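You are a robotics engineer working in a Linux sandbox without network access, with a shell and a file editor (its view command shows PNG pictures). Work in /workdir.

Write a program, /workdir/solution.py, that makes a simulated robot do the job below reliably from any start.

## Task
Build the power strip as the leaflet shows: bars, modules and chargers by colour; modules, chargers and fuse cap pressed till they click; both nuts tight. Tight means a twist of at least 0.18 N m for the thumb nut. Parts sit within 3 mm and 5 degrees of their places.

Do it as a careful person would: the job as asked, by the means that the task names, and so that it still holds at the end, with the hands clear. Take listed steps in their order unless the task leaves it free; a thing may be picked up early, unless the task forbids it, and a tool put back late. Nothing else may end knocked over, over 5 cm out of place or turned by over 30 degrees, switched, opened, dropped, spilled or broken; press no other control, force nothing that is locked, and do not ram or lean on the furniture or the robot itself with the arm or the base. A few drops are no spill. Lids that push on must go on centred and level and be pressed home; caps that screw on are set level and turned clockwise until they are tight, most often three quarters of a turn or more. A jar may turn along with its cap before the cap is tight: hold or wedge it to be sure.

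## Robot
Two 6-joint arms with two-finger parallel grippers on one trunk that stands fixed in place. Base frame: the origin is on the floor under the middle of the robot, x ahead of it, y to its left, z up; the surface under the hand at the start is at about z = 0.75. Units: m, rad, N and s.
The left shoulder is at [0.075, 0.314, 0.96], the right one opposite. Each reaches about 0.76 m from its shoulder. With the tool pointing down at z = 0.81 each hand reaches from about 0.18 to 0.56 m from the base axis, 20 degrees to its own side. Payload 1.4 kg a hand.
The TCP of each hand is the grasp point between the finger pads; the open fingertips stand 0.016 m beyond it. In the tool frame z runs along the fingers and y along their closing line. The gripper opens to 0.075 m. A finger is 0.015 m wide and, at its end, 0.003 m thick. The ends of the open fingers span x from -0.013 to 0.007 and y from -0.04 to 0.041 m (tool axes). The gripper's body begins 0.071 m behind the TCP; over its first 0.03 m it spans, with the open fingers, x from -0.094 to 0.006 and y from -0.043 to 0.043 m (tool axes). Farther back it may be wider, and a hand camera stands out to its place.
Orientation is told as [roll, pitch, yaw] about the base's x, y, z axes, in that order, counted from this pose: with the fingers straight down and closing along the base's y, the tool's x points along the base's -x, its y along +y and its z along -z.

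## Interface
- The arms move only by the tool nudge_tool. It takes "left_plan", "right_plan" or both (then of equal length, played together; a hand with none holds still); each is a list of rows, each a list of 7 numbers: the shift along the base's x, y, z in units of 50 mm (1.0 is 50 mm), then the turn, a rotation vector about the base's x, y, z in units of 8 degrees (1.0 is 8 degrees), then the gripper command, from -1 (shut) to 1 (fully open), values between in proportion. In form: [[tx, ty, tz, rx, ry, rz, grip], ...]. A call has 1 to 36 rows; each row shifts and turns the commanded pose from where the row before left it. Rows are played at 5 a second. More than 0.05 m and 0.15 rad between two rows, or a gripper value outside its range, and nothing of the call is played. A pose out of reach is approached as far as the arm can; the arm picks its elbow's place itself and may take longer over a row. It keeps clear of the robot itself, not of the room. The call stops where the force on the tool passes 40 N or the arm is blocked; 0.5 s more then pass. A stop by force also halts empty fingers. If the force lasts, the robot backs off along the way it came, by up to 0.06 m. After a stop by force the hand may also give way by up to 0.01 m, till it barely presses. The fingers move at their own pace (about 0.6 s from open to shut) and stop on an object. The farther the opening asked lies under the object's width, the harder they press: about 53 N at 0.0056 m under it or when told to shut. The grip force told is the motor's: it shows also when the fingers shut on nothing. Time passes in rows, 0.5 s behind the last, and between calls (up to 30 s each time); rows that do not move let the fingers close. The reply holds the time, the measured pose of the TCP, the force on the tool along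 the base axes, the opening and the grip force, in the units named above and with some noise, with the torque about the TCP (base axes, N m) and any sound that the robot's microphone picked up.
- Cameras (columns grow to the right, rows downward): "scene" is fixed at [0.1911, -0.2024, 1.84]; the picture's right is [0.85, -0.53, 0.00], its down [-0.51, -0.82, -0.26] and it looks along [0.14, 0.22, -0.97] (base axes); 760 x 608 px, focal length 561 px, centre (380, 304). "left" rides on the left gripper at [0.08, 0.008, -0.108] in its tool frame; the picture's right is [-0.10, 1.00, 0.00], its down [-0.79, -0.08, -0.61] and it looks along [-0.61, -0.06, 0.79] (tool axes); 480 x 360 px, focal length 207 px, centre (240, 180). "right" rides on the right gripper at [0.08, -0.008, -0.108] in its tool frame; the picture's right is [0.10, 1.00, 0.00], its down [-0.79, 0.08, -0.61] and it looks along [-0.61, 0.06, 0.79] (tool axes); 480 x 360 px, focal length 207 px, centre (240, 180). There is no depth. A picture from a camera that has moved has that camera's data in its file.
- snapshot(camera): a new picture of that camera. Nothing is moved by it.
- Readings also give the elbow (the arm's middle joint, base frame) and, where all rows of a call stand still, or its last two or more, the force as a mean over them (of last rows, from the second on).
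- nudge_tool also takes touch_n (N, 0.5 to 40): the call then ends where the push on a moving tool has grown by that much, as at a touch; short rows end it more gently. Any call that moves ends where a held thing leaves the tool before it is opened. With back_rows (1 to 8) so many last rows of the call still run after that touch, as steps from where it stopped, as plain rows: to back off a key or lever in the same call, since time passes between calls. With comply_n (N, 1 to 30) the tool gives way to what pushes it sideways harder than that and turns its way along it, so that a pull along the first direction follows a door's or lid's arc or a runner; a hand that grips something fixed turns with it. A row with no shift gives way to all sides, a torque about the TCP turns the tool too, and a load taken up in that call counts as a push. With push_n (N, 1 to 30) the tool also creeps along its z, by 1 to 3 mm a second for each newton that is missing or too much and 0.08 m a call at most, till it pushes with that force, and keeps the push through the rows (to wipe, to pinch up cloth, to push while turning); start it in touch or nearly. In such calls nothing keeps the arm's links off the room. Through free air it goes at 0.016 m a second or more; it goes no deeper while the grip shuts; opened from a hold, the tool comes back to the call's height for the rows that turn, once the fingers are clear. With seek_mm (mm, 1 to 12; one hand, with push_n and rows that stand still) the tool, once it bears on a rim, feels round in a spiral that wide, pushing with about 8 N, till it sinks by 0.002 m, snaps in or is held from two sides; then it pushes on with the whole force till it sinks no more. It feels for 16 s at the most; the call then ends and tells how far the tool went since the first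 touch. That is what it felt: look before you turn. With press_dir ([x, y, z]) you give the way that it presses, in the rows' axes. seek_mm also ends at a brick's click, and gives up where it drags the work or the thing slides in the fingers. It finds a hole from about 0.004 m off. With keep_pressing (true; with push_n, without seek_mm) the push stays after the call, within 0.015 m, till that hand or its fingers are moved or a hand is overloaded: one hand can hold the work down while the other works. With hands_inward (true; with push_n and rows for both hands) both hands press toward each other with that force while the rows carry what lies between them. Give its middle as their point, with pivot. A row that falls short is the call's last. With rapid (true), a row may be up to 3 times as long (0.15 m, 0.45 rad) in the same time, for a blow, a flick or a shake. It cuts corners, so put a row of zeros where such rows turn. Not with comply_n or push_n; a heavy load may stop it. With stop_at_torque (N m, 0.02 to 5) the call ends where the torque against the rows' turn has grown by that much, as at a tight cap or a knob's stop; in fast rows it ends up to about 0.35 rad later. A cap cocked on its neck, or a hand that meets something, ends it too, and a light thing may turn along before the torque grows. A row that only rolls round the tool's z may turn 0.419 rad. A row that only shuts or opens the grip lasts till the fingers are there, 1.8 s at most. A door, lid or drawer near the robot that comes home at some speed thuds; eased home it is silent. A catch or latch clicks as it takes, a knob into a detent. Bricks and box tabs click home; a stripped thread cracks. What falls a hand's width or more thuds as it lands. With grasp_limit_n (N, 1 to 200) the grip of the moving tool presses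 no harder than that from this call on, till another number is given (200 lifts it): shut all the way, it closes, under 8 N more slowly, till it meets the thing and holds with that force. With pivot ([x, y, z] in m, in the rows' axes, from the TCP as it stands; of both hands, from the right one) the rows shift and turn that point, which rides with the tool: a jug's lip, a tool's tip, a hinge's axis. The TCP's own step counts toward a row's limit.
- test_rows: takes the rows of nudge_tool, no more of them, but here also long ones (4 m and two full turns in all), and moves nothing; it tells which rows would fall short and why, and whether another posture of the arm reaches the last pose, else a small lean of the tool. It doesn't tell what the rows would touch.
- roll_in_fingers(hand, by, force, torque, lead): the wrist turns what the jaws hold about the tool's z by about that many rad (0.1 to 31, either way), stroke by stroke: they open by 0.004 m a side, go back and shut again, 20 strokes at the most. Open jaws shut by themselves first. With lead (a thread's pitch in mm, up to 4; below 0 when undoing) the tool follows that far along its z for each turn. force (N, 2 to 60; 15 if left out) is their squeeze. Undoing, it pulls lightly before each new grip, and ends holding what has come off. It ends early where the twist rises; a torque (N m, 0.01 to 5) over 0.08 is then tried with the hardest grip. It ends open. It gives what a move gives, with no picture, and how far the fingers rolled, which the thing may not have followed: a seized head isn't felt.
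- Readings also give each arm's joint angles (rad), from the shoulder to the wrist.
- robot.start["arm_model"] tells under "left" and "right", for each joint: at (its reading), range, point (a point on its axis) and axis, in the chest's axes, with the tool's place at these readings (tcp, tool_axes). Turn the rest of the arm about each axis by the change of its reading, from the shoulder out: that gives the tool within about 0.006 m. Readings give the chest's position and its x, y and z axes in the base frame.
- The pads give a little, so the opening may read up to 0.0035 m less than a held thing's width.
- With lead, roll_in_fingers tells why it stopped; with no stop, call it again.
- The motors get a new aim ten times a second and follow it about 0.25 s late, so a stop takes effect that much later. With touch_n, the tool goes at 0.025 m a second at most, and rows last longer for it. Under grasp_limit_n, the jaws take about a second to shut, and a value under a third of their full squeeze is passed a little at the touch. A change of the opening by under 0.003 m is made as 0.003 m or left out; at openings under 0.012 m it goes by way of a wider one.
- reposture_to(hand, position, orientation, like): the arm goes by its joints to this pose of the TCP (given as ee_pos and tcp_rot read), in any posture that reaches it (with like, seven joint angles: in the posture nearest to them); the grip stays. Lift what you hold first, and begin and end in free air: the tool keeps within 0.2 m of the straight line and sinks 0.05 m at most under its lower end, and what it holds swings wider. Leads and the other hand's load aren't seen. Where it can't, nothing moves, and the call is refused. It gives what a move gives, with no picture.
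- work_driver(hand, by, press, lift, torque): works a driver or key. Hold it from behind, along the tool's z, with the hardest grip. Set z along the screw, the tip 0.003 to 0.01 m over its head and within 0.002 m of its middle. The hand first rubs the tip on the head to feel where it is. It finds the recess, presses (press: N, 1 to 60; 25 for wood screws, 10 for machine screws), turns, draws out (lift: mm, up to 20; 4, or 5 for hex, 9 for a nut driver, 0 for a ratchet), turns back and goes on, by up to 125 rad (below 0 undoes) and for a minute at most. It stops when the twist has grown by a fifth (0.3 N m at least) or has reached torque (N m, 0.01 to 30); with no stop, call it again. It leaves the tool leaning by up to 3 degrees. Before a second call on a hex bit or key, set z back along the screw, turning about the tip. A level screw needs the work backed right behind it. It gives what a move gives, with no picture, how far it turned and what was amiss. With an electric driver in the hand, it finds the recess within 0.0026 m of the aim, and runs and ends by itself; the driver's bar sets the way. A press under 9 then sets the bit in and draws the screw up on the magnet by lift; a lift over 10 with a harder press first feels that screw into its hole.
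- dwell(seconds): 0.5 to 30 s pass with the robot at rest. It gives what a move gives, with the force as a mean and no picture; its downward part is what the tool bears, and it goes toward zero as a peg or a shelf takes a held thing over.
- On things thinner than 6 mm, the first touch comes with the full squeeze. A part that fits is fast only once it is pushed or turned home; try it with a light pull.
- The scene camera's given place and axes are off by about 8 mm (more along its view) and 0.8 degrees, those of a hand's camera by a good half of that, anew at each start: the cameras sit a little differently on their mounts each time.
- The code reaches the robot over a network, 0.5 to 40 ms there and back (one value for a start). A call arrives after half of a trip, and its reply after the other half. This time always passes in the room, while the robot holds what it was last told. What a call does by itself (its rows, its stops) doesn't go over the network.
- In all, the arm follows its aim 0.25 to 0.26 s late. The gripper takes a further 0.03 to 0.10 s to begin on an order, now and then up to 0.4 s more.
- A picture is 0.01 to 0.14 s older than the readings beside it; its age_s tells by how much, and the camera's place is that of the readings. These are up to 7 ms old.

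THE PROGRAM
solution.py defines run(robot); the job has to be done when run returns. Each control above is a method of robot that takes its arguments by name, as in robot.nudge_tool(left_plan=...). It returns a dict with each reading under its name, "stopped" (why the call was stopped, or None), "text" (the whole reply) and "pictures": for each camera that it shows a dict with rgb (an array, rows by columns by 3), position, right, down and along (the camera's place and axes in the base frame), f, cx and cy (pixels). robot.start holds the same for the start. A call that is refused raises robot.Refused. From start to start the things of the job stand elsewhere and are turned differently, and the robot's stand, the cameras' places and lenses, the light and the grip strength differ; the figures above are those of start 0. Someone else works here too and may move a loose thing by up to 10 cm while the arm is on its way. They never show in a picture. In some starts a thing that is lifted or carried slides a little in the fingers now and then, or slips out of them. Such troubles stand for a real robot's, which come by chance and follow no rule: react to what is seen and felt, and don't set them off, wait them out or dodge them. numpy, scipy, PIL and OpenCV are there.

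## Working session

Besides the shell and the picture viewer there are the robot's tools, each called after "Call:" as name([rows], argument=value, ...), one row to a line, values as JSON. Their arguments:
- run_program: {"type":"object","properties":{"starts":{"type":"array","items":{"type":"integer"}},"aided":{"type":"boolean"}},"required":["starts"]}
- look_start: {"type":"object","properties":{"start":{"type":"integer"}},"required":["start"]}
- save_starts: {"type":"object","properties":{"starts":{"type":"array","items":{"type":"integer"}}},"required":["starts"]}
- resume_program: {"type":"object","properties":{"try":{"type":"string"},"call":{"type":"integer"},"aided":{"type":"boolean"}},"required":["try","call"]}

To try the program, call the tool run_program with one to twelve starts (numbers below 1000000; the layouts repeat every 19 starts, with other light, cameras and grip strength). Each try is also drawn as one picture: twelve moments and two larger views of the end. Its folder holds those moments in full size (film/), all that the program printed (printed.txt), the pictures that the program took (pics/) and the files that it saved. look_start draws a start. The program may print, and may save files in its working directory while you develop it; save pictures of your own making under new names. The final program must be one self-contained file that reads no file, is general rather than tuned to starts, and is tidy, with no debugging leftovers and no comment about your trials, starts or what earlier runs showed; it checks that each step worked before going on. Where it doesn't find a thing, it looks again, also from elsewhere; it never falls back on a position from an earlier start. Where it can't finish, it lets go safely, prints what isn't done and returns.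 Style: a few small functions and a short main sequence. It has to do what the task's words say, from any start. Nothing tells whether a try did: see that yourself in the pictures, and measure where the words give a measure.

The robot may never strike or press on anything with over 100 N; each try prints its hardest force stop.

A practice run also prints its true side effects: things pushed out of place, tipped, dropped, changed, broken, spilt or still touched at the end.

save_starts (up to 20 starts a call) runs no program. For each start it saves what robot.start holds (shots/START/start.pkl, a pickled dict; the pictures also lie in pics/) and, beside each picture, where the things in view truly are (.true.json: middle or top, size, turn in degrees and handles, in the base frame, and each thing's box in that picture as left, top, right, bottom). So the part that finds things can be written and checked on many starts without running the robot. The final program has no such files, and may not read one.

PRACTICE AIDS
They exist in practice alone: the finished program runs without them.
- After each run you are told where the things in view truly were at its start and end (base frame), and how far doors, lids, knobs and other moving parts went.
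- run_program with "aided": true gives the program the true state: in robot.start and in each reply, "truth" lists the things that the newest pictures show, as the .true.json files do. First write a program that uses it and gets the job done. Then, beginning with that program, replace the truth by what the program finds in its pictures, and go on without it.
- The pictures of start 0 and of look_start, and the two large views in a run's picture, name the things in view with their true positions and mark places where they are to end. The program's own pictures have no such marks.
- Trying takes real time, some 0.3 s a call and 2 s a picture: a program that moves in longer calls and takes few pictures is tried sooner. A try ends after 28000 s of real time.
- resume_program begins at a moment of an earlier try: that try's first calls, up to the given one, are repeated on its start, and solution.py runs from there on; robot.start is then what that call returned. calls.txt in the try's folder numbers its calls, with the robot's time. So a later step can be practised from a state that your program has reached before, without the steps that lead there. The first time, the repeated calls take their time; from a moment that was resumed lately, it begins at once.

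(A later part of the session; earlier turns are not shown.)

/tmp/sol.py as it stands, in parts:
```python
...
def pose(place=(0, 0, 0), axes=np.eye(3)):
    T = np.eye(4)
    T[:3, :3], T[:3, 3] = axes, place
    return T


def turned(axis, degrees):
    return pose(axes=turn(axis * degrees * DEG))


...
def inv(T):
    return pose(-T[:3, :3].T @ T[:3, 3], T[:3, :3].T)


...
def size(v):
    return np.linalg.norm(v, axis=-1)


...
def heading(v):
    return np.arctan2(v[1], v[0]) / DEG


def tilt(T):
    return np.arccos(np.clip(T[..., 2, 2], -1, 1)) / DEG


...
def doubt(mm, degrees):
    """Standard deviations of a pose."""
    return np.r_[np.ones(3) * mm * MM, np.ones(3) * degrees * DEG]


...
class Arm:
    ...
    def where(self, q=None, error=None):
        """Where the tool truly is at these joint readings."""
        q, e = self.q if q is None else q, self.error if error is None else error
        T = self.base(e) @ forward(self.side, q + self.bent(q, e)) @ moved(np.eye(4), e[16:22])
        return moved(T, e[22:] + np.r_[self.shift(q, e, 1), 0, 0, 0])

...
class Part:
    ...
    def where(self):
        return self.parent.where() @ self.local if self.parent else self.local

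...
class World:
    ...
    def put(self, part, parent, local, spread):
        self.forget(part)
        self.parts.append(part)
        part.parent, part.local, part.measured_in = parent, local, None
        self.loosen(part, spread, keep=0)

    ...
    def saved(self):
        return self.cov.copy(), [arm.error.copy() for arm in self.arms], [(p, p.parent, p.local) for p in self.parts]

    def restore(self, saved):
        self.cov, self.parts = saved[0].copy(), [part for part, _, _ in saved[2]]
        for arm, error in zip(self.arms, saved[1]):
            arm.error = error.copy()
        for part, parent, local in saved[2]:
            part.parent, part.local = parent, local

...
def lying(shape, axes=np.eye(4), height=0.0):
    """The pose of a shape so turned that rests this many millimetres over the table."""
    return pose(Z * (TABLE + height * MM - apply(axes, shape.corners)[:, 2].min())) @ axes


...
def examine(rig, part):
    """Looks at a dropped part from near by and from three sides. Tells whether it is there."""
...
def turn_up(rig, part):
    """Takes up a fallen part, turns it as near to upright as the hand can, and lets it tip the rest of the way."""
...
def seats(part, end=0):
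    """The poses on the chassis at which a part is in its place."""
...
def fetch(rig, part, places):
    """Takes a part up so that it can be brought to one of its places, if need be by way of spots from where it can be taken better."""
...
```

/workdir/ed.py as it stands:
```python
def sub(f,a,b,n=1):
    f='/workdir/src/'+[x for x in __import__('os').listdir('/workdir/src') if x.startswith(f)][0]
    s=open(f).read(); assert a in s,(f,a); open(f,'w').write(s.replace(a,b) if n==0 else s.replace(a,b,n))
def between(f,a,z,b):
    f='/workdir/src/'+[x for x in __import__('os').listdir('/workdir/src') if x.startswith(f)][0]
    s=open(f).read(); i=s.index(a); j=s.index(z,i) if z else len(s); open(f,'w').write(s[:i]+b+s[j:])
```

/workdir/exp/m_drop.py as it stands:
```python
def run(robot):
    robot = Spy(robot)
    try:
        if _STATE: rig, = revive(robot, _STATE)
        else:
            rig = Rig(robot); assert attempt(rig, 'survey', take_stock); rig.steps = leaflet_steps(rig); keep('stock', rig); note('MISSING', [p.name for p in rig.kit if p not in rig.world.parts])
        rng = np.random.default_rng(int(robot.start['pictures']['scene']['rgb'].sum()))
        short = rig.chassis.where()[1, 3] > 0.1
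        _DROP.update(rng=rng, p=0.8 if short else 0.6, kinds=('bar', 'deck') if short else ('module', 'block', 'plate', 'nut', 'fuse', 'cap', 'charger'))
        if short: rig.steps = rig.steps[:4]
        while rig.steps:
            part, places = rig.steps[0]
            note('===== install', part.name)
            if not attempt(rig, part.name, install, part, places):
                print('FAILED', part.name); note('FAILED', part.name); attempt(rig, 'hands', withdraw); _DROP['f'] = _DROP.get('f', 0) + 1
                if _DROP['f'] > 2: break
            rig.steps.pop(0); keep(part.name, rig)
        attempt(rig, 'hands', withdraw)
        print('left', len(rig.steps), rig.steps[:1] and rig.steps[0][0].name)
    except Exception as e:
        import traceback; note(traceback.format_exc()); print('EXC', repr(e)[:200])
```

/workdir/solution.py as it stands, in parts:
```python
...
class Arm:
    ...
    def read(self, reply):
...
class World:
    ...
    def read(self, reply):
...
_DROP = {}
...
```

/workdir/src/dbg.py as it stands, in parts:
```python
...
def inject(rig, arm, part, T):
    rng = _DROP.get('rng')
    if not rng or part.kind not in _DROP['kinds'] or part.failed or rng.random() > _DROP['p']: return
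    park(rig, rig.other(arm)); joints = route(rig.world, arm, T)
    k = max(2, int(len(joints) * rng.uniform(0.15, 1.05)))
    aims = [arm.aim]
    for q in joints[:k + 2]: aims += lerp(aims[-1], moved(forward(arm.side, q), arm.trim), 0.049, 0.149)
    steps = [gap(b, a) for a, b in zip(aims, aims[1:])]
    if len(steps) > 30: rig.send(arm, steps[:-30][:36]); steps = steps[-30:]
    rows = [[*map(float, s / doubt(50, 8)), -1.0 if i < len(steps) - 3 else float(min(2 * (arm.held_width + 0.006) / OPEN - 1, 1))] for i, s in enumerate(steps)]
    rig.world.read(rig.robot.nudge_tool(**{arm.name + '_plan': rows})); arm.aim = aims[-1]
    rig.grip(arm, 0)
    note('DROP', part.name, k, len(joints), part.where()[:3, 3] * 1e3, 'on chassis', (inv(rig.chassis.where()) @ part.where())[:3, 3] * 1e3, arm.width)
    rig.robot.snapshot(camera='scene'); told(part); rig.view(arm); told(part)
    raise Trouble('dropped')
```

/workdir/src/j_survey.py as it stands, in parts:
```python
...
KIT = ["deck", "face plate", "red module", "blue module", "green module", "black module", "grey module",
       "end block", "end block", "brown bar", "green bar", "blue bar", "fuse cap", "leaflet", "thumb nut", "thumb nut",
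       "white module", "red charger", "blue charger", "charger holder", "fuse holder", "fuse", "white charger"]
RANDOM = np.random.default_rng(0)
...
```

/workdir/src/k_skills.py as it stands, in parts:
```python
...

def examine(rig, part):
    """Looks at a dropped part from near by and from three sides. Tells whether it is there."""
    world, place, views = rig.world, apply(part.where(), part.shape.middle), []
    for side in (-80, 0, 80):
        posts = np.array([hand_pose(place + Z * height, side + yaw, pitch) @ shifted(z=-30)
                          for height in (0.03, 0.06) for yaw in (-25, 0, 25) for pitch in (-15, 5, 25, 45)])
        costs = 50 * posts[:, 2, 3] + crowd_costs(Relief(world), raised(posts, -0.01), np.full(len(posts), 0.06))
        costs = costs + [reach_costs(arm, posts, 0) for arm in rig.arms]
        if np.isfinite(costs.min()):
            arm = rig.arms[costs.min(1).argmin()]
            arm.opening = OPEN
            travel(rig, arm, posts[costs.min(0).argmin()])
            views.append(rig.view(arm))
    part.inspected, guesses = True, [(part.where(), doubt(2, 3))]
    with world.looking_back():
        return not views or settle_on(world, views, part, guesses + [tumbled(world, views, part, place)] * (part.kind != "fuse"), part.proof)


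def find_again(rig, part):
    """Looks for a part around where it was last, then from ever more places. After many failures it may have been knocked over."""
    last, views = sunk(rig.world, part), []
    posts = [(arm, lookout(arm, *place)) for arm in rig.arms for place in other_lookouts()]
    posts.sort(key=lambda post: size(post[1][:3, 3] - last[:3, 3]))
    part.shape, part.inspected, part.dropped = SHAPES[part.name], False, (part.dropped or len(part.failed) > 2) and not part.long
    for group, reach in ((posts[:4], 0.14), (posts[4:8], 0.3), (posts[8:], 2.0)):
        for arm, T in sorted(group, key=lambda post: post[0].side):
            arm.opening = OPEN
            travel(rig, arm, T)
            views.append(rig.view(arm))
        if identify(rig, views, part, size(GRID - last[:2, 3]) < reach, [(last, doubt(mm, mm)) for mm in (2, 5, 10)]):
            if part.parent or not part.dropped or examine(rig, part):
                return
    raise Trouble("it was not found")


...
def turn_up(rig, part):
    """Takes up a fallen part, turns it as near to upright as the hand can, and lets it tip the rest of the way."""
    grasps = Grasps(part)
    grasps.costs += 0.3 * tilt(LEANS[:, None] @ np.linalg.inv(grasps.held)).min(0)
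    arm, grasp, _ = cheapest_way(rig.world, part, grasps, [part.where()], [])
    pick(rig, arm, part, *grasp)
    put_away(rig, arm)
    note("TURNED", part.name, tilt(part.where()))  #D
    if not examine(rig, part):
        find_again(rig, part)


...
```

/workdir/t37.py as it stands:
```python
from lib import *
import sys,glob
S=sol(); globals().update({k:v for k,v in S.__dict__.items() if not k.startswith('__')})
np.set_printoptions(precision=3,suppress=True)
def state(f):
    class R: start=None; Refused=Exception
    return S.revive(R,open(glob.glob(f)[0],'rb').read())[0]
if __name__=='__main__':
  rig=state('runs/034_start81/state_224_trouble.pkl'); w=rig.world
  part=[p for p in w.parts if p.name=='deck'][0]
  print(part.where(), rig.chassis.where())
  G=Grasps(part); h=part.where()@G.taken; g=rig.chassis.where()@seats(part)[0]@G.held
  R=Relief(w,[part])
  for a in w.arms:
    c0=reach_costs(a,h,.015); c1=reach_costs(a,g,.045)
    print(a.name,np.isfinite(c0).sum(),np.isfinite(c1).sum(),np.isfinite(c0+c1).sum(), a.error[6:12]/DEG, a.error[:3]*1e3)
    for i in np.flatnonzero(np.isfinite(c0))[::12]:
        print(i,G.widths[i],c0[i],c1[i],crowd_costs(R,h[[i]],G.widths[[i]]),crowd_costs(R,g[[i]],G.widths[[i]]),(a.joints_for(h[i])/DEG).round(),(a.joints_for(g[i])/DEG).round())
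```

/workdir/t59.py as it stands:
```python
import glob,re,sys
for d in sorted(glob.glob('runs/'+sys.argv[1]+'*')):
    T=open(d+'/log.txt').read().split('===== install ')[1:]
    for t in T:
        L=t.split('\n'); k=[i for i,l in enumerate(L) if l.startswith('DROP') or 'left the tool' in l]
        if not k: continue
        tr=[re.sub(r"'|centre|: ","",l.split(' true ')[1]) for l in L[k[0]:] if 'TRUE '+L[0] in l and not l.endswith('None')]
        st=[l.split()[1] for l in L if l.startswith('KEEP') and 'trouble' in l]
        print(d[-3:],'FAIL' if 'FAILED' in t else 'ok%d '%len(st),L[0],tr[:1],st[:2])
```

View /workdir/v/a.png

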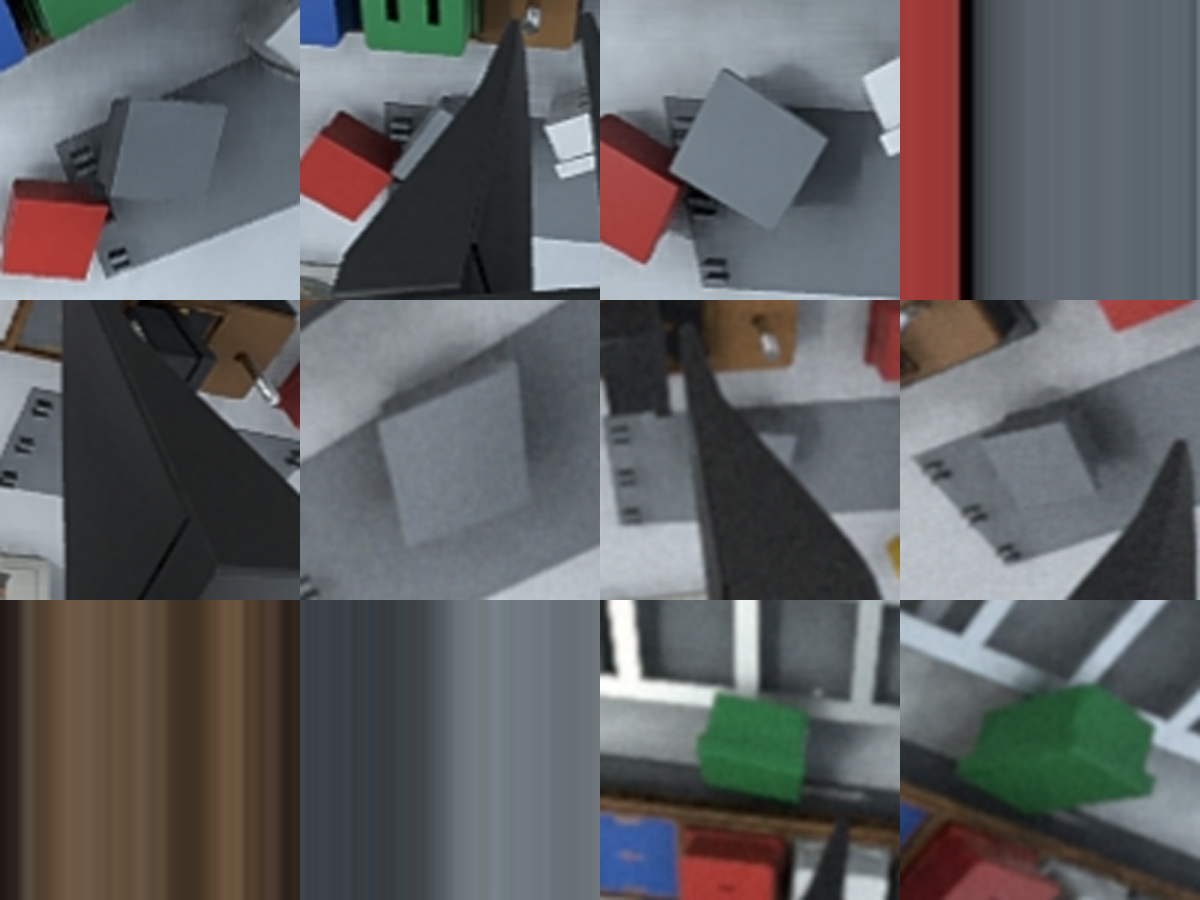

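```bash
cd /workdir && export OMP_NUM_THREADS=1 && cat > e4.py <<'E'
from ed import *
sub('k_','def examine(rig, part):','def examine(rig, part, record=0.6):')
sub('k_','(part.kind != "fuse"), part.proof)','(part.kind != "fuse"), record)')
sub('k_','for group, reach in ((posts[:4], 0.14), (posts[4:8], 0.3), (posts[8:], 2.0)):','for group, reach, record in ((posts[:4], 0.16, 0.6), (posts[4:8], 0.3, 0.55), (posts[8:], 2.0, 0.4)):')
sub('k_','not part.dropped or examine(rig, part):','not part.dropped or examine(rig, part, record):')
sub('dbg','k = max(2, int(len(joints) * rng.uniform(0.15, 1.05)))','k = int(rng.integers(5, 10))')
E
python3 e4.py; cat > t67.py <<'E'
from t37 import *
import time
S.note=lambda *a:None
rig=state('runs/041_start165/state_404_trouble.pkl'); w=rig.world
for p in rig.kit+[rig.chassis]: p.homes=[p.home] if p.home is not None else []; p.dropped=False
rng=np.random.default_rng(0)
for name,ax in [('white module',turned(X,96)),('white module',turned(Y,-96)),('white module',turned(X,180)),('end block',turned(Y,90)),('end block',turned(X,90)),('thumb nut',turned(X,180)),('thumb nut',turned(Y,90)@turned(Z,22.5)),('fuse cap',turned(X,180)),('fuse cap',turned(X,90)@turned(Z,33)),('fuse',turned(Y,90))]*2:
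    part=[p for p in rig.kit if p.name==name][0]; sv=w.saved()
    T=pose([rng.uniform(.4,.56),rng.uniform(.24,.3),0])@turned(Z,rng.uniform(0,360))@lying(part.shape,ax)
    w.parts=[p for p in w.parts if p.long or size(p.where()[:2,3]-T[:2,3])>.07]
    w.put(part,None,T,doubt(1,1)); t0=time.time(); out=[]
    def pick(rig,arm,part,taken,held,width):
        h=part.where()@taken; out.append((arm.name,'lean',round(180-tilt(h)),width)); w.put(part,arm,inv(held),doubt(1,1)); arm.held=part; arm.width=width; part.homes=[T]
    def sd(rig,arm,T): out.append(('tilt',round(tilt(T)),'lean',round(180-tilt(T@inv(arm.held.local))),T[:2,3])); arm.held=None; w.put(part,None,T,doubt(1,1))
    S.pick,S.set_down,S.examine=pick,sd,lambda *a:True
    try: turn_up(rig,part) if name!='fuse' else fetch(rig,part,seats(part))
    except Trouble as e: out.append(e)
    for a in w.arms: a.held=None
    print(name,round(tilt(T)),round(heading(T[:3,2])),out,round(time.time()-t0,1)); w.restore(sv)
import resource; print(resource.getrusage(resource.RUSAGE_SELF).ru_maxrss//1024)
E
timeout 550 python3 t67.py
```

```text
white module 96 -75 [('left', 'lean', 16, np.float64(0.044)), ('tilt', 30, 'lean', 50, array([0.324, 0.236]))] 0.2
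white module 96 149 [('left', 'lean', 36, np.float64(0.044)), ('tilt', 25, 'lean', 35, array([0.222, 0.297]))] 0.2
white module 180 106 [('left', 'lean', 30, np.float64(0.044)), ('tilt', 100, 'lean', 50, array([0.324, 0.24 ]))] 0.2
end block 90 1 [('left', 'lean', 10, np.float64(0.056)), ('tilt', 50, 'lean', 50, array([0.324, 0.24 ]))] 0.2
end block 90 173 [('left', 'lean', 40, np.float64(0.034)), ('tilt', 15, 'lean', 35, array([0.221, 0.297]))] 0.2
thumb nut 180 105 [('left', 'lean', 30, np.float64(0.0264)), ('tilt', 100, 'lean', 50, array([0.324, 0.237]))] 0.3
thumb nut 90 10 [('left', 'lean', 10, np.float64(0.0264)), ('tilt', 50, 'lean', 30, array([0.403, 0.224]))] 0.2
fuse cap 180 143 [('left', 'lean', 30, np.float64(0.020300000000000002)), ('tilt', 100, 'lean', 50, array([0.401, 0.227]))] 0.5
fuse cap 90 -91 [('left', 'lean', 6, np.float64(0.020300000000000002)), ('tilt', 35, 'lean', 50, array([0.316, 0.344]))] 0.4
fuse 90 -126 [('left', 'lean', 40, np.float64(0.0063))] 1.4
white module 96 -41 [('left', 'lean', 1, np.float64(0.044)), ('tilt', 45, 'lean', 50, array([0.324, 0.238]))] 0.2
white module 96 -68 [('left', 'lean', 6, np.float64(0.044)), ('tilt', 40, 'lean', 50, array([0.324, 0.237]))] 0.2
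white module 180 -114 [('left', 'lean', 20, np.float64(0.044)), ('tilt', 105, 'lean', 55, array([0.324, 0.239]))] 0.2
end block 90 116 [('left', 'lean', 30, np.float64(0.056)), ('tilt', 10, 'lean', 50, array([0.324, 0.234]))] 0.2
end block 90 51 [('left', 'lean', 10, np.float64(0.034)), ('tilt', 30, 'lean', 50, array([0.324, 0.237]))] 0.2
thumb nut 180 134 [('left', 'lean', 30, np.float64(0.0264)), ('tilt', 100, 'lean', 50, array([0.324, 0.237]))] 0.2
thumb nut 90 -77 [('left', 'lean', 15, np.float64(0.0264)), ('tilt', 50, 'lean', 25, array([0.402, 0.225]))] 0.2
fuse cap 180 -69 [('left', 'lean', 30, np.float64(0.020300000000000002)), ('tilt', 100, 'lean', 50, array([0.316, 0.344]))] 0.5
fuse cap 90 72 [('left', 'lean', 6, np.float64(0.020300000000000002)), ('tilt', 35, 'lean', 50, array([0.402, 0.227]))] 0.4
fuse 90 19 [('left', 'lean', 10, np.float64(0.0063)), ('tilt', 90, 'lean', 10, array([0.527, 0.254])), ('left', 'lean', 50, np.float64(0.0063))] 3.2
153
```

```bash
cd /workdir && sed -i 's/grasps.costs += 0.3 \* tilt/grasps.costs += 0.6 * tilt/' src/k_skills.py && python3 - <<'E'
s=open('exp/m_drop.py').read()
i=s.index("        short ="); j=s.index("        while rig.steps")
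s=s[:i]+"        _DROP.update(rng=rng, p=0.65, kinds=('module', 'block', 'nut', 'fuse', 'cap', 'charger'))\n"+s[j:]
open('exp/m_drop.py','w').write(s)
E
python3 build.py exp/m_drop.py && python3 -c "import ast;ast.parse(open('solution.py').read())" && rm -rf /tmp/src_043 && cp -r src /tmp/src_043; df -h /workdir | tail -1
```

```text
/dev/vda        252G   19G   63G  24% /
```

Call:
run_program(starts=[154,160,164,165,167], aided=true)

```text
start 154: the program ran to its end; ended at 2280 s after 1320 calls; force stops 0; side effects: none; picture: runs/043_start154/film.png
truly, at the start (base frame, m): strip chassis middle [0.388, -0.029, 0.784], turned -87.0 degrees; brown bus bar middle [0.496, 0.162, 0.761], turned -87.0 degrees; green bus bar middle [0.529, 0.164, 0.761], turned -87.0 degrees; blue bus bar middle [0.463, 0.16, 0.761], turned -87.0 degrees; module deck middle [0.541, -0.195, 0.766], turned -94.0 degrees; face plate middle [0.253, -0.08, 0.764], turned -82.0 degrees; end block middle [0.358, -0.256, 0.761], turned -93.0 degrees; end block middle [0.331, -0.453, 0.76], turned 4.0 degrees; cartridge fuse middle [0.398, 0.307, 0.769], turned -87.0 degrees; fuse module middle [0.246, 0.267, 0.766], turned -74.0 degrees; lamp module middle [0.314, 0.272, 0.765], turned -81.0 degrees; white socket module middle [0.227, 0.366, 0.764], turned 22.0 degrees; red socket module middle [0.399, 0.227, 0.764], turned -87.0 degrees; blue socket module middle [0.248, 0.178, 0.764], turned 59.0 degrees; usb module middle [0.414, 0.467, 0.764], turned 73.0 degrees; thumb nut middle [0.296, -0.369, 0.758], turned -33.0 degrees
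truly, at the end (base frame, m): strip chassis middle [0.388, -0.029, 0.784], turned -87.0 degrees; brown bus bar middle [0.369, -0.031, 0.767], turned -87.0 degrees; module deck middle [0.388, -0.029, 0.782], turned -87.0 degrees; face plate middle [0.388, -0.029, 0.805], turned -87.0 degrees; end block middle [0.379, 0.143, 0.793], turned 92.0 degrees; end block middle [0.396, -0.201, 0.793], turned 93.0 degrees; cartridge fuse middle [0.412, 0.187, 0.753], turned -173.0 degrees; fuse module middle [0.381, 0.096, 0.799], turned -87.0 degrees; lamp module middle [0.384, 0.046, 0.799], turned 93.0 degrees; white socket module middle [0.386, -0.004, 0.797], turned -87.0 degrees; red socket module middle [0.389, -0.054, 0.797], turned -87.0 degrees; blue socket module middle [0.392, -0.104, 0.797], turned -87.0 degrees; usb module middle [0.395, -0.154, 0.797], turned -87.0 degrees; thumb nut middle [0.397, -0.2, 0.815], turned 9.0 degrees; thumb nut middle [0.379, 0.143, 0.815], turned 152.0 degrees; fuse cap middle [0.571, 0.257, 0.762], turned 107.0 degrees
black module: dropped
grey module: dropped
blue module: dropped
green module: dropped
end block: dropped
thumb nut: dropped
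fuse: dropped
fuse: no hand can bring it to its place
EXC IndexError('list index out of range')

start 160: the program ran to its end; ended at 3237 s after 1777 calls; force stops 0; side effects: none; picture: runs/043_start160/film.png
truly, at the start (base frame, m): strip chassis middle [0.427, -0.088, 0.784], turned -88.0 degrees; brown bus bar middle [0.546, 0.112, 0.761], turned -87.0 degrees; green bus bar middle [0.579, 0.114, 0.761], turned -87.0 degrees; blue bus bar middle [0.513, 0.11, 0.761], turned -87.0 degrees; module deck middle [0.567, -0.282, 0.766], turned -87.0 degrees; face plate middle [0.33, -0.116, 0.764], turned -87.0 degrees; end block middle [0.341, -0.373, 0.76], turned -89.0 degrees; end block middle [0.342, -0.489, 0.76], turned 102.0 degrees; fuse module middle [0.464, 0.335, 0.766], turned -10.0 degrees; lamp module middle [0.371, 0.169, 0.765], turned -89.0 degrees; white socket module middle [0.312, 0.247, 0.764], turned -11.0 degrees; red socket module middle [0.436, 0.19, 0.764], turned -90.0 degrees; blue socket module middle [0.308, 0.12, 0.764], turned -93.0 degrees; usb module middle [0.263, 0.359, 0.764], turned -96.0 degrees; thumb nut middle [0.659, -0.349, 0.758], turned -83.0 degrees; thumb nut middle [0.499, -0.553, 0.758], turned -93.0 degrees
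truly, at the end (base frame, m): strip chassis middle [0.428, -0.088, 0.784], turned -88.0 degrees; module deck middle [0.428, -0.089, 0.782], turned -88.0 degrees; face plate middle [0.428, -0.089, 0.805], turned -88.0 degrees; end block middle [0.432, -0.26, 0.793], turned -89.0 degrees; cartridge fuse middle [0.469, 0.126, 0.753], turned -160.0 degrees; fuse module middle [0.425, 0.036, 0.799], turned 91.0 degrees; lamp module middle [0.426, -0.014, 0.799], turned -88.0 degrees; white socket module middle [0.428, -0.064, 0.797], turned -89.0 degrees; red socket module middle [0.429, -0.114, 0.797], turned -89.0 degrees; blue socket module middle [0.43, -0.164, 0.797], turned 91.0 degrees; usb module middle [0.359, -0.024, 0.773], turned -5.0 degrees; thumb nut middle [0.423, 0.084, 0.815], turned 11.0 degrees; thumb nut middle [0.432, -0.26, 0.815], turned -35.0 degrees; fuse cap middle [0.431, 0.396, 0.762], turned 56.0 degrees; white test charger middle [0.372, -0.554, 0.761], turned -16.0 degrees; red test charger middle [0.493, -0.392, 0.761], turned 70.0 degrees
green bar: it does not go in
black module: dropped
grey module: dropped
white module: dropped
blue module: dropped
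green module: dropped
green module: no hand can bring it to its place
green module: no hand can bring it to its place
green module: no hand can bring it to its place
green module: no hand can bring it to its place
green module: no hand can bring it to its place
green module: no hand can bring it to its place
green module: no hand can bring it to its place
FAILED green module
end block: dropped
thumb nut: dropped
thumb nut: dropped
fuse: dropped
fuse: it was not found
EXC IndexError('list index out of range')

start 164: the program ran to its end; ended at 2640 s after 1703 calls; force stops 0; side effects: none; picture: runs/043_start164/film.png
truly, at the start (base frame, m): strip chassis middle [0.382, -0.025, 0.784], turned -86.0 degrees; brown bus bar middle [0.496, 0.162, 0.761], turned -87.0 degrees; green bus bar middle [0.55, 0.168, 0.759], turned -88.0 degrees; blue bus bar middle [0.463, 0.16, 0.761], turned -87.0 degrees; module deck middle [0.531, -0.27, 0.766], turned -79.0 degrees; face plate middle [0.256, -0.039, 0.764], turned -82.0 degrees; end block middle [0.295, -0.273, 0.76], turned 69.0 degrees; end block middle [0.411, -0.512, 0.76], turned 125.0 degrees; cartridge fuse middle [0.398, 0.307, 0.769], turned -87.0 degrees; fuse module middle [0.345, 0.313, 0.766], turned -94.0 degrees; lamp module middle [0.323, 0.231, 0.765], turned -92.0 degrees; white socket module middle [0.23, 0.32, 0.764], turned -83.0 degrees; red socket module middle [0.403, 0.227, 0.764], turned -88.0 degrees; blue socket module middle [0.25, 0.221, 0.764], turned 6.0 degrees; usb module middle [0.285, 0.41, 0.764], turned 9.0 degrees; thumb nut middle [0.299, -0.335, 0.758], turned -26.0 degrees
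truly, at the end (base frame, m): strip chassis middle [0.382, -0.025, 0.784], turned -86.0 degrees; module deck middle [0.382, -0.026, 0.782], turned -87.0 degrees; face plate middle [0.382, -0.026, 0.805], turned -86.0 degrees; end block middle [0.371, 0.146, 0.793], turned 94.0 degrees; end block middle [0.392, -0.196, 0.793], turned -86.0 degrees; fuse module middle [0.375, 0.099, 0.799], turned -86.0 degrees; lamp module middle [0.378, 0.049, 0.799], turned 94.0 degrees; white socket module middle [0.381, -0.001, 0.797], turned -87.0 degrees; red socket module middle [0.384, -0.051, 0.797], turned -87.0 degrees; blue socket module middle [0.387, -0.1, 0.797], turned -87.0 degrees; usb module middle [0.39, -0.15, 0.797], turned 93.0 degrees; thumb nut middle [0.371, 0.147, 0.815], turned 161.0 degrees; thumb nut middle [0.393, -0.197, 0.815], turned 55.0 degrees; fuse cap middle [0.375, 0.099, 0.823], turned 1.0 degrees; white test charger middle [0.381, -0.001, 0.825], turned -87.0 degrees; red test charger middle [0.384, -0.05, 0.825], turned -86.0 degrees
green bar: the arm was stopped
grey module: it is not where it was
white module: dropped
green module: dropped
green module: it cannot be taken the right way round
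end block: dropped
end block: dropped
thumb nut: dropped
thumb nut: dropped
fuse cap: dropped
red charger: dropped
blue charger: dropped
left 0 []

start 165: the program ran to its end; ended at 2306 s after 1396 calls; force stops 0; side effects: none; picture: runs/043_start165/film.png
truly, at the start (base frame, m): strip chassis middle [0.388, -0.029, 0.784], turned -87.0 degrees; brown bus bar middle [0.496, 0.162, 0.761], turned -87.0 degrees; green bus bar middle [0.585, 0.119, 0.759], turned -95.0 degrees; blue bus bar middle [0.463, 0.16, 0.761], turned -87.0 degrees; module deck middle [0.512, -0.228, 0.766], turned -89.0 degrees; face plate middle [0.28, -0.027, 0.764], turned -88.0 degrees; end block middle [0.274, -0.348, 0.76], turned 143.0 degrees; end block middle [0.329, -0.432, 0.76], turned -175.0 degrees; cartridge fuse middle [0.398, 0.307, 0.769], turned -87.0 degrees; fuse module middle [0.317, 0.34, 0.766], turned -91.0 degrees; lamp module middle [0.324, 0.236, 0.765], turned -77.0 degrees; white socket module middle [0.223, 0.295, 0.764], turned -21.0 degrees; red socket module middle [0.402, 0.222, 0.764], turned -94.0 degrees; blue socket module middle [0.25, 0.225, 0.764], turned -78.0 degrees; usb module middle [0.253, 0.395, 0.764], turned -174.0 degrees; thumb nut middle [0.427, -0.391, 0.758], turned -132.0 degrees
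truly, at the end (base frame, m): strip chassis middle [0.388, -0.029, 0.784], turned -87.0 degrees; brown bus bar middle [0.37, -0.031, 0.767], turned -87.0 degrees; module deck middle [0.389, -0.029, 0.782], turned -87.0 degrees; face plate middle [0.389, -0.029, 0.805], turned -87.0 degrees; end block middle [0.379, 0.142, 0.793], turned -88.0 degrees; end block middle [0.397, -0.2, 0.793], turned -86.0 degrees; fuse module middle [0.383, 0.096, 0.799], turned 93.0 degrees; lamp module middle [0.385, 0.046, 0.799], turned 93.0 degrees; white socket module middle [0.388, -0.004, 0.797], turned -87.0 degrees; red socket module middle [0.39, -0.054, 0.797], turned 93.0 degrees; blue socket module middle [0.393, -0.104, 0.797], turned -87.0 degrees; usb module middle [0.395, -0.154, 0.797], turned 93.0 degrees; thumb nut middle [0.38, 0.142, 0.815], turned -34.0 degrees; thumb nut middle [0.397, -0.201, 0.815], turned -166.0 degrees; fuse cap middle [0.283, 0.455, 0.762], turned -108.0 degrees; white test charger middle [0.35, -0.541, 0.761], turned 175.0 degrees
black module: dropped
grey module: it is not where it was
red module: dropped
blue module: dropped
green module: dropped
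end block: dropped
thumb nut: dropped
thumb nut: dropped
fuse: dropped
fuse: no hand can bring it to its place
EXC IndexError('list index out of range')

start 167: the program ran to its end; ended at 4225 s after 2527 calls; force stops 0; side effects: none; picture: runs/043_start167/film.png
truly, at the start (base frame, m): strip chassis middle [0.382, 0.035, 0.784], turned -85.0 degrees; brown bus bar middle [0.496, 0.212, 0.761], turned -87.0 degrees; green bus bar middle [0.54, 0.209, 0.761], turned -94.0 degrees; blue bus bar middle [0.463, 0.21, 0.761], turned -87.0 degrees; module deck middle [0.522, -0.147, 0.766], turned -93.0 degrees; face plate middle [0.273, 0.015, 0.764], turned -87.0 degrees; end block middle [0.29, -0.279, 0.76], turned 171.0 degrees; end block middle [0.287, -0.4, 0.76], turned -129.0 degrees; cartridge fuse middle [0.398, 0.357, 0.769], turned -87.0 degrees; fuse module middle [0.332, 0.348, 0.766], turned -84.0 degrees; lamp module middle [0.343, 0.279, 0.765], turned -82.0 degrees; white socket module middle [0.237, 0.353, 0.764], turned 129.0 degrees; red socket module middle [0.407, 0.298, 0.764], turned -95.0 degrees; blue socket module middle [0.249, 0.25, 0.764], turned -110.0 degrees; usb module middle [0.425, 0.44, 0.764], turned -12.0 degrees; thumb nut middle [0.407, -0.448, 0.758], turned -169.0 degrees
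truly, at the end (base frame, m): strip chassis middle [0.382, 0.035, 0.784], turned -85.0 degrees; brown bus bar middle [0.363, 0.032, 0.767], turned -85.0 degrees; module deck middle [0.381, 0.035, 0.782], turned -85.0 degrees; face plate middle [0.381, 0.034, 0.805], turned -85.0 degrees; end block middle [0.367, 0.206, 0.793], turned -85.0 degrees; end block middle [0.395, -0.137, 0.793], turned -86.0 degrees; cartridge fuse middle [0.403, 0.307, 0.766], turned -98.0 degrees; fuse module middle [0.371, 0.159, 0.799], turned 94.0 degrees; lamp module middle [0.468, 0.171, 0.773], turned -151.0 degrees; white socket module middle [0.379, 0.06, 0.797], turned -85.0 degrees; red socket module middle [0.214, 0.369, 0.771], turned 151.0 degrees; blue socket module middle [0.388, -0.04, 0.797], turned 94.0 degrees; usb module middle [0.392, -0.09, 0.797], turned -85.0 degrees; thumb nut middle [0.368, 0.206, 0.815], turned 1.0 degrees; fuse cap middle [0.313, 0.489, 0.762], turned -41.0 degrees; white test charger middle [0.442, -0.375, 0.761], turned 27.0 degrees
green bar: the arm was stopped
black module: it is not where it was
grey module: dropped
grey module: it was not found
grey module: the fingers did not close on it
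grey module: the fingers did not close on it
grey module: the fingers did not close on it
grey module: it is not where it was
grey module: it was not found
grey module: it was not found
FAILED grey module
red module: dropped
red module: it cannot be taken the right way round
red module: it cannot be taken the right way round
red module: it cannot be taken the right way round
red module: it cannot be taken the right way round
red module: it cannot be taken the right way round
red module: it cannot be taken the right way round
red module: it cannot be taken the right way round
FAILED red module
green module: dropped
end block: dropped
thumb nut: dropped
thumb nut: dropped
fuse: dropped
fuse: no hand can bring it to its place
EXC IndexError('list index out of range')
```

```bash
cd /workdir; python3 t59.py 043; tail -22 runs/043_start154/log.txt | cut -c1-200
```

```text
154 ok1  black module ['{[0.198, 0.222, 0.766], size[0.044, 0.044, 0.032], yaw-83.0, tilt180, foot_top_z[0.75, 0.782]}'] ['260']
154 ok1  grey module ['{[0.307, 0.196, 0.765], size[0.044, 0.044, 0.031], yaw-87.0, tilt180, foot_top_z[0.75, 0.781]}'] ['377']
154 ok1  blue module ['{[0.433, 0.141, 0.768], size[0.044, 0.044, 0.028], yaw3.0, tilt13, foot_top_z[0.75, 0.787]}'] ['603']
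154 ok1  green module ['{[0.465, 0.343, 0.764], size[0.044, 0.044, 0.028], yaw38.0, tilt0, foot_top_z[0.75, 0.778]}'] ['664']
154 ok1  end block ['{[0.427, -0.355, 0.767], size[0.034, 0.056, 0.02], yaw168.0, tilt90, foot_top_z[0.75, 0.784]}'] ['731']
154 ok1  thumb nut ['{[0.461, -0.251, 0.758], size[0.029, 0.029, 0.017], yaw-165.0, tilt0, foot_top_z[0.75, 0.767]}'] ['923']
154 ok1  fuse ['{[0.412, 0.187, 0.753], size[0.006, 0.006, 0.032], yaw-173.0, tilt90, foot_top_z[0.749, 0.757]}'] ['1265']
160 ok1  black module ['{[0.546, 0.242, 0.766], size[0.044, 0.044, 0.032], yaw150.0, tilt180, foot_top_z[0.75, 0.782]}'] ['485']
160 ok1  grey module ['{[0.404, 0.133, 0.765], size[0.044, 0.044, 0.031], yaw-82.0, tilt0, foot_top_z[0.75, 0.781]}'] ['592']
160 ok1  white module ['{[0.357, 0.215, 0.764], size[0.044, 0.044, 0.028], yaw4.0, tilt0, foot_top_z[0.75, 0.778]}'] ['660']
160 ok1  blue module ['{[0.253, 0.03, 0.764], size[0.044, 0.044, 0.028], yaw137.0, tilt180, foot_top_z[0.75, 0.778]}'] ['764']
160 FAIL green module ['{[0.372, -0.047, 0.781], size[0.044, 0.044, 0.028], yaw-8.0, tilt96, foot_top_z[0.749, 0.812]}'] ['932', '950']
160 ok1  end block ['{[0.378, -0.33, 0.769], size[0.034, 0.056, 0.02], yaw-32.0, tilt42, foot_top_z[0.75, 0.788]}'] ['1092']
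160 ok1  thumb nut ['{[0.663, -0.195, 0.758], size[0.029, 0.029, 0.017], yaw-22.0, tilt180, foot_top_z[0.75, 0.767]}'] ['1265']
160 ok1  thumb nut ['{[0.512, -0.49, 0.758], size[0.029, 0.029, 0.017], yaw-86.0, tilt0, foot_top_z[0.75, 0.767]}'] ['1541']
160 ok1  fuse ['{[0.469, 0.126, 0.753], size[0.006, 0.006, 0.032], yaw-160.0, tilt90, foot_top_z[0.749, 0.758]}'] ['1720']
164 ok1  green bar ['{[0.547, 0.168, 0.759], size[0.289, 0.003, 0.018], yaw-87.0, tilt0, foot_top_z[0.75, 0.768]}'] ['109']
164 ok1  white module ['{[0.452, 0.218, 0.766], size[0.044, 0.044, 0.028], yaw-84.0, tilt0, foot_top_z[0.752, 0.78]}'] ['384']
164 ok2  green module ['{[0.494, 0.183, 0.766], size[0.044, 0.044, 0.028], yaw-22.0, tilt0, foot_top_z[0.752, 0.78]}'] ['560', '670']
164 ok1  end block ['{[0.346, -0.244, 0.76], size[0.034, 0.056, 0.02], yaw76.0, tilt0, foot_top_z[0.75, 0.77]}'] ['732']
164 ok1  end block ['{[0.429, -0.438, 0.76], size[0.034, 0.056, 0.02], yaw163.0, tilt0, foot_top_z[0.75, 0.77]}'] ['886']
164 ok1  thumb nut ['{[0.35, -0.261, 0.763], size[0.029, 0.029, 0.017], yaw-133.0, tilt90, foot_top_z[0.744, 0.782]}'] ['1007']
164 ok1  thumb nut ['{[0.433, -0.315, 0.758], size[0.029, 0.029, 0.017], yaw26.0, tilt0, foot_top_z[0.75, 0.767]}'] ['1213']
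164 ok1  fuse cap ['{[0.476, 0.356, 0.762], size[0.021, 0.021, 0.024], yaw29.0, tilt0, foot_top_z[0.75, 0.774]}'] ['1440']
164 ok1  red charger ['{[0.395, -0.247, 0.78], size[0.022, 0.033, 0.06], yaw-87.0, tilt1, foot_top_z[0.75, 0.81]}'] ['1562']
164 ok1  blue charger ['{[0.499, -0.25, 0.763], size[0.022, 0.033, 0.06], yaw-176.0, tilt90, foot_top_z[0.752, 0.774]}'] ['1632']
165 ok1  black module ['{[0.351, 0.374, 0.771], size[0.044, 0.044, 0.032], yaw84.0, tilt96, foot_top_z[0.748, 0.795]}'] ['262']
165 ok1  red module ['{[0.422, 0.195, 0.764], size[0.044, 0.044, 0.028], yaw-88.0, tilt0, foot_top_z[0.75, 0.778]}'] ['471']
165 ok1  blue module ['{[0.287, 0.197, 0.764], size[0.044, 0.044, 0.028], yaw-78.0, tilt0, foot_top_z[0.75, 0.778]}'] ['535']
165 ok1  green module ['{[0.389, 0.221, 0.764], size[0.044, 0.044, 0.028], yaw40.0, tilt180, foot_top_z[0.75, 0.778]}'] ['621']
165 ok1  end block ['{[0.358, -0.389, 0.78], size[0.034, 0.056, 0.02], yaw-156.0, tilt0, foot_top_z[0.77, 0.79]}'] ['794']
165 ok1  thumb nut ['{[0.415, -0.285, 0.763], size[0.029, 0.029, 0.017], yaw-169.0, tilt90, foot_top_z[0.744, 0.782]}'] ['910']
165 ok1  thumb nut ['{[0.23, -0.415, 0.758], size[0.029, 0.029, 0.017], yaw-92.0, tilt180, foot_top_z[0.75, 0.767]}'] ['1116']
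165 ok1  fuse ['{[0.409, 0.263, 0.766], size[0.006, 0.006, 0.032], yaw-97.0, tilt0, foot_top_z[0.75, 0.782]}'] ['1343']
167 ok1  green bar ['{[0.555, 0.208, 0.753], size[0.289, 0.003, 0.018], yaw-91.0, tilt97, foot_top_z[0.75, 0.755]}'] ['108']
167 FAIL grey module ['{[0.479, 0.219, 0.773], size[0.044, 0.044, 0.031], yaw-124.0, tilt96, foot_top_z[0.75, 0.797]}'] ['359', '410']
167 FAIL red module ['{[0.445, 0.335, 0.795], size[0.044, 0.044, 0.028], yaw122.0, tilt179, foot_top_z[0.781, 0.809]}'] ['710', '861']
167 ok1  green module ['{[0.48, 0.339, 0.765], size[0.044, 0.044, 0.028], yaw-30.0, tilt2, foot_top_z[0.75, 0.78]}'] ['1750']
167 ok1  end block ['{[0.425, 0.322, 0.762], size[0.034, 0.056, 0.02], yaw-84.0, tilt0, foot_top_z[0.752, 0.772]}'] ['1838']
167 ok1  thumb nut ['{[0.417, -0.253, 0.786], size[0.029, 0.029, 0.017], yaw165.0, tilt180, foot_top_z[0.778, 0.795]}'] ['2050']
167 ok1  thumb nut ['{[0.432, -0.427, 0.763], size[0.029, 0.029, 0.017], yaw130.0, tilt90, foot_top_z[0.744, 0.782]}'] ['2277']
167 ok1  fuse ['{[0.403, 0.307, 0.766], size[0.006, 0.006, 0.032], yaw-98.0, tilt0, foot_top_z[0.75, 0.782]}'] ['2480']
                        ~~~~~~~~~~~~^^^^^^^^^^^^^^^^^^^^^^^^^^^^^^^^^^^^^^^^^^^^^^^^^^^^^^^^^^^^^^^^^^^^^^^^^^^^^^^^^
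  File "solution.py", line 1272, in cheapest_way
    raise Trouble("no hand can bring it to its place")
<run_path>.Trouble: no hand can bring it to its place

During handling of the above exception, another exception occurred:

Traceback (most recent call last):
  File "solution.py", line 2049, in run
    if not attempt(rig, part.name, install, part, places):
           ~~~~~~~^^^^^^^^^^^^^^^^^^^^^^^^^^^^^^^^^^^^^^^
  File "solution.py", line 1955, in attempt
    note("TROUBLE", name, trouble); keep("trouble", rig)  #D
                                    ~~~~^^^^^^^^^^^^^^^^
  File "solution.py", line 2006, in keep
    with open('state_%d_%s.pkl' % (_CALLS[0], name.replace(' ', '_')), 'wb') as f: _P(f).dump((_CALLS[0], state))
                                                                                   ~~~~~~~~~~^^^^^^^^^^^^^^^^^^^^
  File "solution.py", line 2003, in persistent_id
    if isinstance(o, Shape): return ('s', [k for k, v in SHAPES.items() if v is o][0])
                                          ~~~~~~~~~~~~~~~~~~~~~~~~~~~~~~~~~~~~~~~~^^^
IndexError: list index out of range
```

```bash
cd /workdir && ./st 043_start164 'install green bar' 42 '^see|shot|route|KEEP' 190; echo; ./st 043_start160 'install green bar' 50 '^see|shot|route|KEEP|miss' 170
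```

```text
===== install green bar
way green bar 4.2176 [(0, 2394, 3)] 4 3
#98 163.6 r 15 at [259.6 -479.1 948.6] lag [-1.9 -0.9 0.8] F [0.6 -1.1 -0.4] w 19.9
#99 166.6 l 12 at [552.4 172.3 814.9] lag [0.9 -0.3 -3.1] F [-2. 0.6 -0. ] w 28.4
#101 167.8 l 3 at [553.3 171.3 793.1] lag [-0.7 0.3 -5.3] F [-0.3 0.1 0.7] w 17.4
 miss [1.1 -0.6 1.2 -0.2 -0.4 0.1]
#103 168.8 l 2 at [552.1 171.8 792.1] lag [-1.1 1.4 -3.7] F [0.8 -0.1 0.2] w 17.4
 miss [-0.2 -0.2 0.3 0.1 0.1 -0.1]
#104 169.9 l 3 at [552.4 172. 770.2] lag [-0.7 0.8 -4.5] F [1.7 0.2 0.3] w 17.4
 miss [0.2 0.1 -0.5 0.1 0.1 0.3]
 TRUE green bar est [552.3 170.2 759.8] 92.2 true {[0.55, 0.168, 0.759], 'yaw': -88.0, 'tilt': 0}
#106 171.5 l 2 {G: 15} at [551.8 171.9 768.8] lag [0. 1.1 -2.7] F [0.1 -0.3 0.6] w 2.5
#107 172.4 l 2 {G: 200} at [551.8 171.9 768.8] lag [0. 1.1 -2.7] F [-1.4 0.6 0.1] w 2.5
#109 174.2 l 7 at [551.1 171.8 795.7] lag [-0.2 0.1 -0.4] F [-0.2 0.3 0.1] w 0.0 stopped in row 7 (left hand): the held thing left the tool
TROUBLE green bar the arm was stopped
#110 176.2 l 2 {G: 200} at [551.1 171.8 795.7] lag [-0.2 0.1 -0.4] F [0.1 0.1 0.1] w 15.0
#111 177.8 l 5 at [552.6 171.4 842.5] lag [-1.6 0.6 -3.6] F [-2.1 0.1 -0.7] w 15.0
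#112 181.0 l 13 at [516.6 241.3 920.3] lag [0. 1.9 1.6] F [1.8 -0.3 0.4] w 74.5
#114 183.2 l 8 at [452.5 80.5 944.9] lag [0.4 0.3 -1. ] F [-1.9 0.9 -1.2] w 74.5
#116 186.6 l 14 at [390.8 266.7 926.9] lag [-0. -0.3 0.7] F [1.6 -0.3 0.6] w 74.5
#118 190.6 l 17 at [561.5 390. 935.2] lag [1. 0.7 -2.5] F [-3.3 -0.8 -1.2] w 74.5
discover green bar [0.63, 0.07, 0.06, 0.06, 0.05]
discover green bar [0.59, 0.09, 0.05, 0.03, 0.01]
discover green bar [0.6, 0.1, 0.09, 0.05, 0.03]
guess green bar [551.1 170.1 759.2] [-0. 0. 1.] 0.7395
guess green bar [551.1 170.1 759.2] [-0. 0. 1.] 0.686
guess green bar [551.1 170.1 759.2] [-0. 0. 1.] 0.5848
guess green bar [550. 170. 760.5] [0. 0. 1.] 0.7714
guess green bar [550. 170. 751.6] [0. 1. 0.] 0.5407
guess green bar [552.5 167.5 760.5] [0. 0. 1.] 0.7703
guess green bar [552.5 167.5 751.6] [0. 1. 0.] 0.5328
guess green bar [547.5 170. 759.6] [0. 1. 0.] 0.5181
way green bar 4.2489 [(0, 1957, 1)] 4 2
#120 200.8 l 20 at [551.5 173.2 810.8] lag [-2.7 -0.6 -3.8] F [-1. 0.1 -0. ] w 28.1
#122 202.0 l 3 at [548.3 171.1 792.3] lag [-1.4 -1.2 -4.9] F [-0.2 0.2 0.9] w 17.0
 miss [-0.5 0.9 0.6 -0.2 -0.1 0.2]
#124 203.2 l 3 at [548.8 170.1 771.3] lag [-2.2 -0.6 -4.8] F [0.2 -0.3 0.3] w 17.0
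 miss [0. -0.1 0.2 0.3 -0.1 0. ]
 TRUE green bar est [548.8 170.2 760.2] 92.6 true {[0.547, 0.168, 0.759], 'yaw': -87.0, 'tilt': 0}
#126 205.3 l 2 {G: 15} at [548.8 170.1 771.3] lag [-2. -0.6 -4.7] F [-1.1 0.4 0.7] w 2.6
#127 206.2 l 2 {G: 200} at [548.7 170. 771.3] lag [-1.9 -0.5 -4.7] F [0.6 0. 0.5] w 2.1
#128 208.1 l 7 at [547.4 170.1 797.2] lag [2.3 -1.2 7.9] F [-0.3 -0.1 -1.3] w 2.1

===== install green bar
way green bar 6.8785 [(0, 2397, 3)] 4 2
#99 165.3 r 13 at [260.2 -479.6 949. ] lag [-2.6 -0.4 0.8] F [0.5 -0.2 -0.4] w 20.0
#100 168.3 l 12 at [580.8 116.5 816.7] lag [-0.5 0.6 -2.6] F [-3.3 0.6 -0.2] w 28.1
#102 169.7 l 4 at [576.5 119.2 787.6] lag [3.2 0.8 1.8] F [-1.1 0.4 -0.6] w 17.2
#103 170.9 l 2 at [581.2 117.3 793.5] lag [1.1 1.7 2.1] F [6.1 -1.4 -1.5] w 17.2
#105 172.2 l 3 at [580.4 118.6 772.1] lag [-0.2 0.7 -2.3] F [-5.5 2.1 0.6] w 17.2
 TRUE green bar est [580.4 114.4 760.5] 92.7 true {[0.579, 0.114, 0.761], 'yaw': -87.0, 'tilt': 0}
#107 174.0 l 2 {G: 15} at [581.1 118.2 772.9] lag [0. 0.3 -1.6] F [-1.1 0.3 0.1] w 2.6
#108 174.9 l 2 {G: 200} at [581.1 118.2 772.9] lag [0. 0.3 -1.6] F [0.6 -0.2 -0.1] w 2.6
#109 176.9 l 7 at [580.9 118.3 801.8] lag [2.6 -0.1 8.5] F [-1.3 0.1 -1.1] w 2.6
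 TRUE green bar est [580.4 114.4 788.4] 93.2 true {[0.579, 0.114, 0.789], 'yaw': -87.0, 'tilt': 0}
in hand [1.4 -0.3 2. 0.4 -1.3 -0.5] 0.0026
#111 181.1 l 17 at [427.1 -80.9 821.4] lag [0.6 -1.8 1.9] F [0.6 0.2 -0.5] w 2.6
#112 184.5 r 14 at [447.7 -310. 890.1] lag [1.7 0.9 -1.1] F [-1.6 0.3 -0.2] w 20.0
#117 186.6 l 3 at [426.3 -83.5 809.1] lag [0.6 -1.7 1.4] F [1.4 -0.1 -0.3] w 2.6
 off 47.6 [-0.9 -0.9 29.8 0.1 -0. 0.2] [0. -0.] False [1.4 -0.1 -0.3]
#120 188.1 l 3 at [427.1 -83.9 804. ] lag [1.3 -2.1 0.9] F [1.1 0.2 0. ] w 2.6
 off 29.7 [-0.5 -0.1 24.6 0.1 0.1 -0.1] [0. -0.] False [1.1 0.2 0. ]
#123 189.8 l 3 at [427.1 -85.2 800.7] lag [1.3 -2.2 1.6] F [-0.4 0.7 -1. ] w 2.6
 off 24.9 [0.6 -0.3 21.2 -0.2 0. -0.2] [0. -0.] False [-0.4 0.7 -1. ]
#126 191.4 l 3 at [428.3 -86.3 797.7] lag [-0.1 1.1 -1. ] F [-0.2 -0.2 0.6] w 2.6
 off 21.4 [1.8 1. 18.5 0.3 -0.5 -0. ] [0. -0.] False [-0.2 -0.2 0.6]
#129 193.1 l 3 at [428.3 -86.4 798.3] lag [0.8 0.5 -0.8] F [0.6 0. -0.6] w 2.6
 off 20.4 [2. 1. 19. 0.3 -0.7 -0.2] [0. -0.] False [0.6 0. -0.6]
#132 194.7 l 3 at [428.5 -86.2 797.4] lag [-0.6 1.9 -4. ] F [-0.4 0.2 1.2] w 2.6
 off 20.4 [1.7 1.2 18.1 0.4 -0.6 -0.1] [0. -0.] False [-0.4 0.2 1.2]
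#135 196.2 l 3 at [424.5 -79.9 800.9] lag [6.2 -2.9 12.8] F [-0.7 0.8 -2. ] w 2.6
 off 20.4 [-2.4 -2.8 21.6 -0.5 0.5 -0.2] [-0. 0.] True [-0.7 0.8 -2. ]
#138 197.9 l 3 at [426. -81.4 797.2] lag [2.4 -1.3 2.9] F [0.4 -0.4 0.6] w 2.6
 off 22.6 [-0.8 -1.3 18. -0.1 0. 0.1] [-0. 0.] False [0.4 -0.4 0.6]
#141 199.7 l 3 at [427.9 -82.1 797.1] lag [2.1 -2.7 0.4] F [-0.9 0.7 0. ] w 2.6
 off 18.5 [0. 0.7 18. 0.2 -0. -0. ] [-0. 0.] False [-0.9 0.7 0. ]
#144 201.3 l 3 at [428. -82. 797.] lag [0.9 -2. -3.1] F [0.5 -0.2 0.3] w 2.6
 off 19.1 [-0.1 0.8 17.9 0.4 -0.3 0.2] [-0. 0.] False [0.5 -0.2 0.3]
#147 203.0 l 3 at [425.5 -79.5 800.6] lag [4. -2.9 11.8] F [-0.7 0.9 -1.3] w 2.6
 off 18.3 [-0.2 -1.8 21.5 -0.4 0.1 -0.1] [0. -0.4] True [-0.7 0.9 -1.3]
#150 204.7 l 3 at [427.6 -79.4 798.2] lag [2.5 -1.2 4.4] F [1.5 -1.2 0.6] w 2.6
 off 22.0 [-0. 0.5 19.3 0.3 -0.4 0.1] [0. -0.4] False [1.5 -1.2 0.6]
#153 206.4 l 3 at [429. -80.6 798.2] lag [0.5 -1.8 1.8] F [-1.6 0.8 0.2] w 2.6
 off 20.4 [1.2 1.9 19.2 0.6 -0.5 0.2] [0. -0.4] False [-1.6 0.8 0.2]
#156 208.1 l 3 at [429.4 -80.9 797.7] lag [-1.7 -0.7 -1.6] F [0.5 -0.2 0.5] w 2.6
 off 20.4 [1.4 2.3 18.8 0.8 -0.5 0.1] [0. -0.4] False [0.5 -0.2 0.5]
#159 209.8 l 3 at [426.2 -78.5 805.2] lag [3.8 -2.8 10.7] F [0.9 -1.5 -1.6] w 2.6
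 off 20.0 [1.5 -1. 26.2 0.2 -0.4 -0.4] [0.5 0.4] True [0.9 -1.5 -1.6]
#162 211.4 l 3 at [428.2 -77.9 805.9] lag [2.6 -0.4 -0.5] F [-1.1 0.6 -1. ] w 2.6
 off 27.2 [0.8 1. 26.9 0.3 -0.1 0.2] [0.5 0.4] False [-1.1 0.6 -1. ]
#165 213.0 l 3 at [427.2 -77.2 798.7] lag [1.3 -1. 1.3] F [1. -0.8 -1.1] w 2.6
 off 27.6 [0.2 -0.1 19.7 0. -0.2 0.1] [0.5 0.4] False [1. -0.8 -1.1]
#168 214.7 l 3 at [428.9 -78.8 797.1] lag [0.2 -0.2 -1. ] F [0.8 -0.1 -1. ] w 2.6
```

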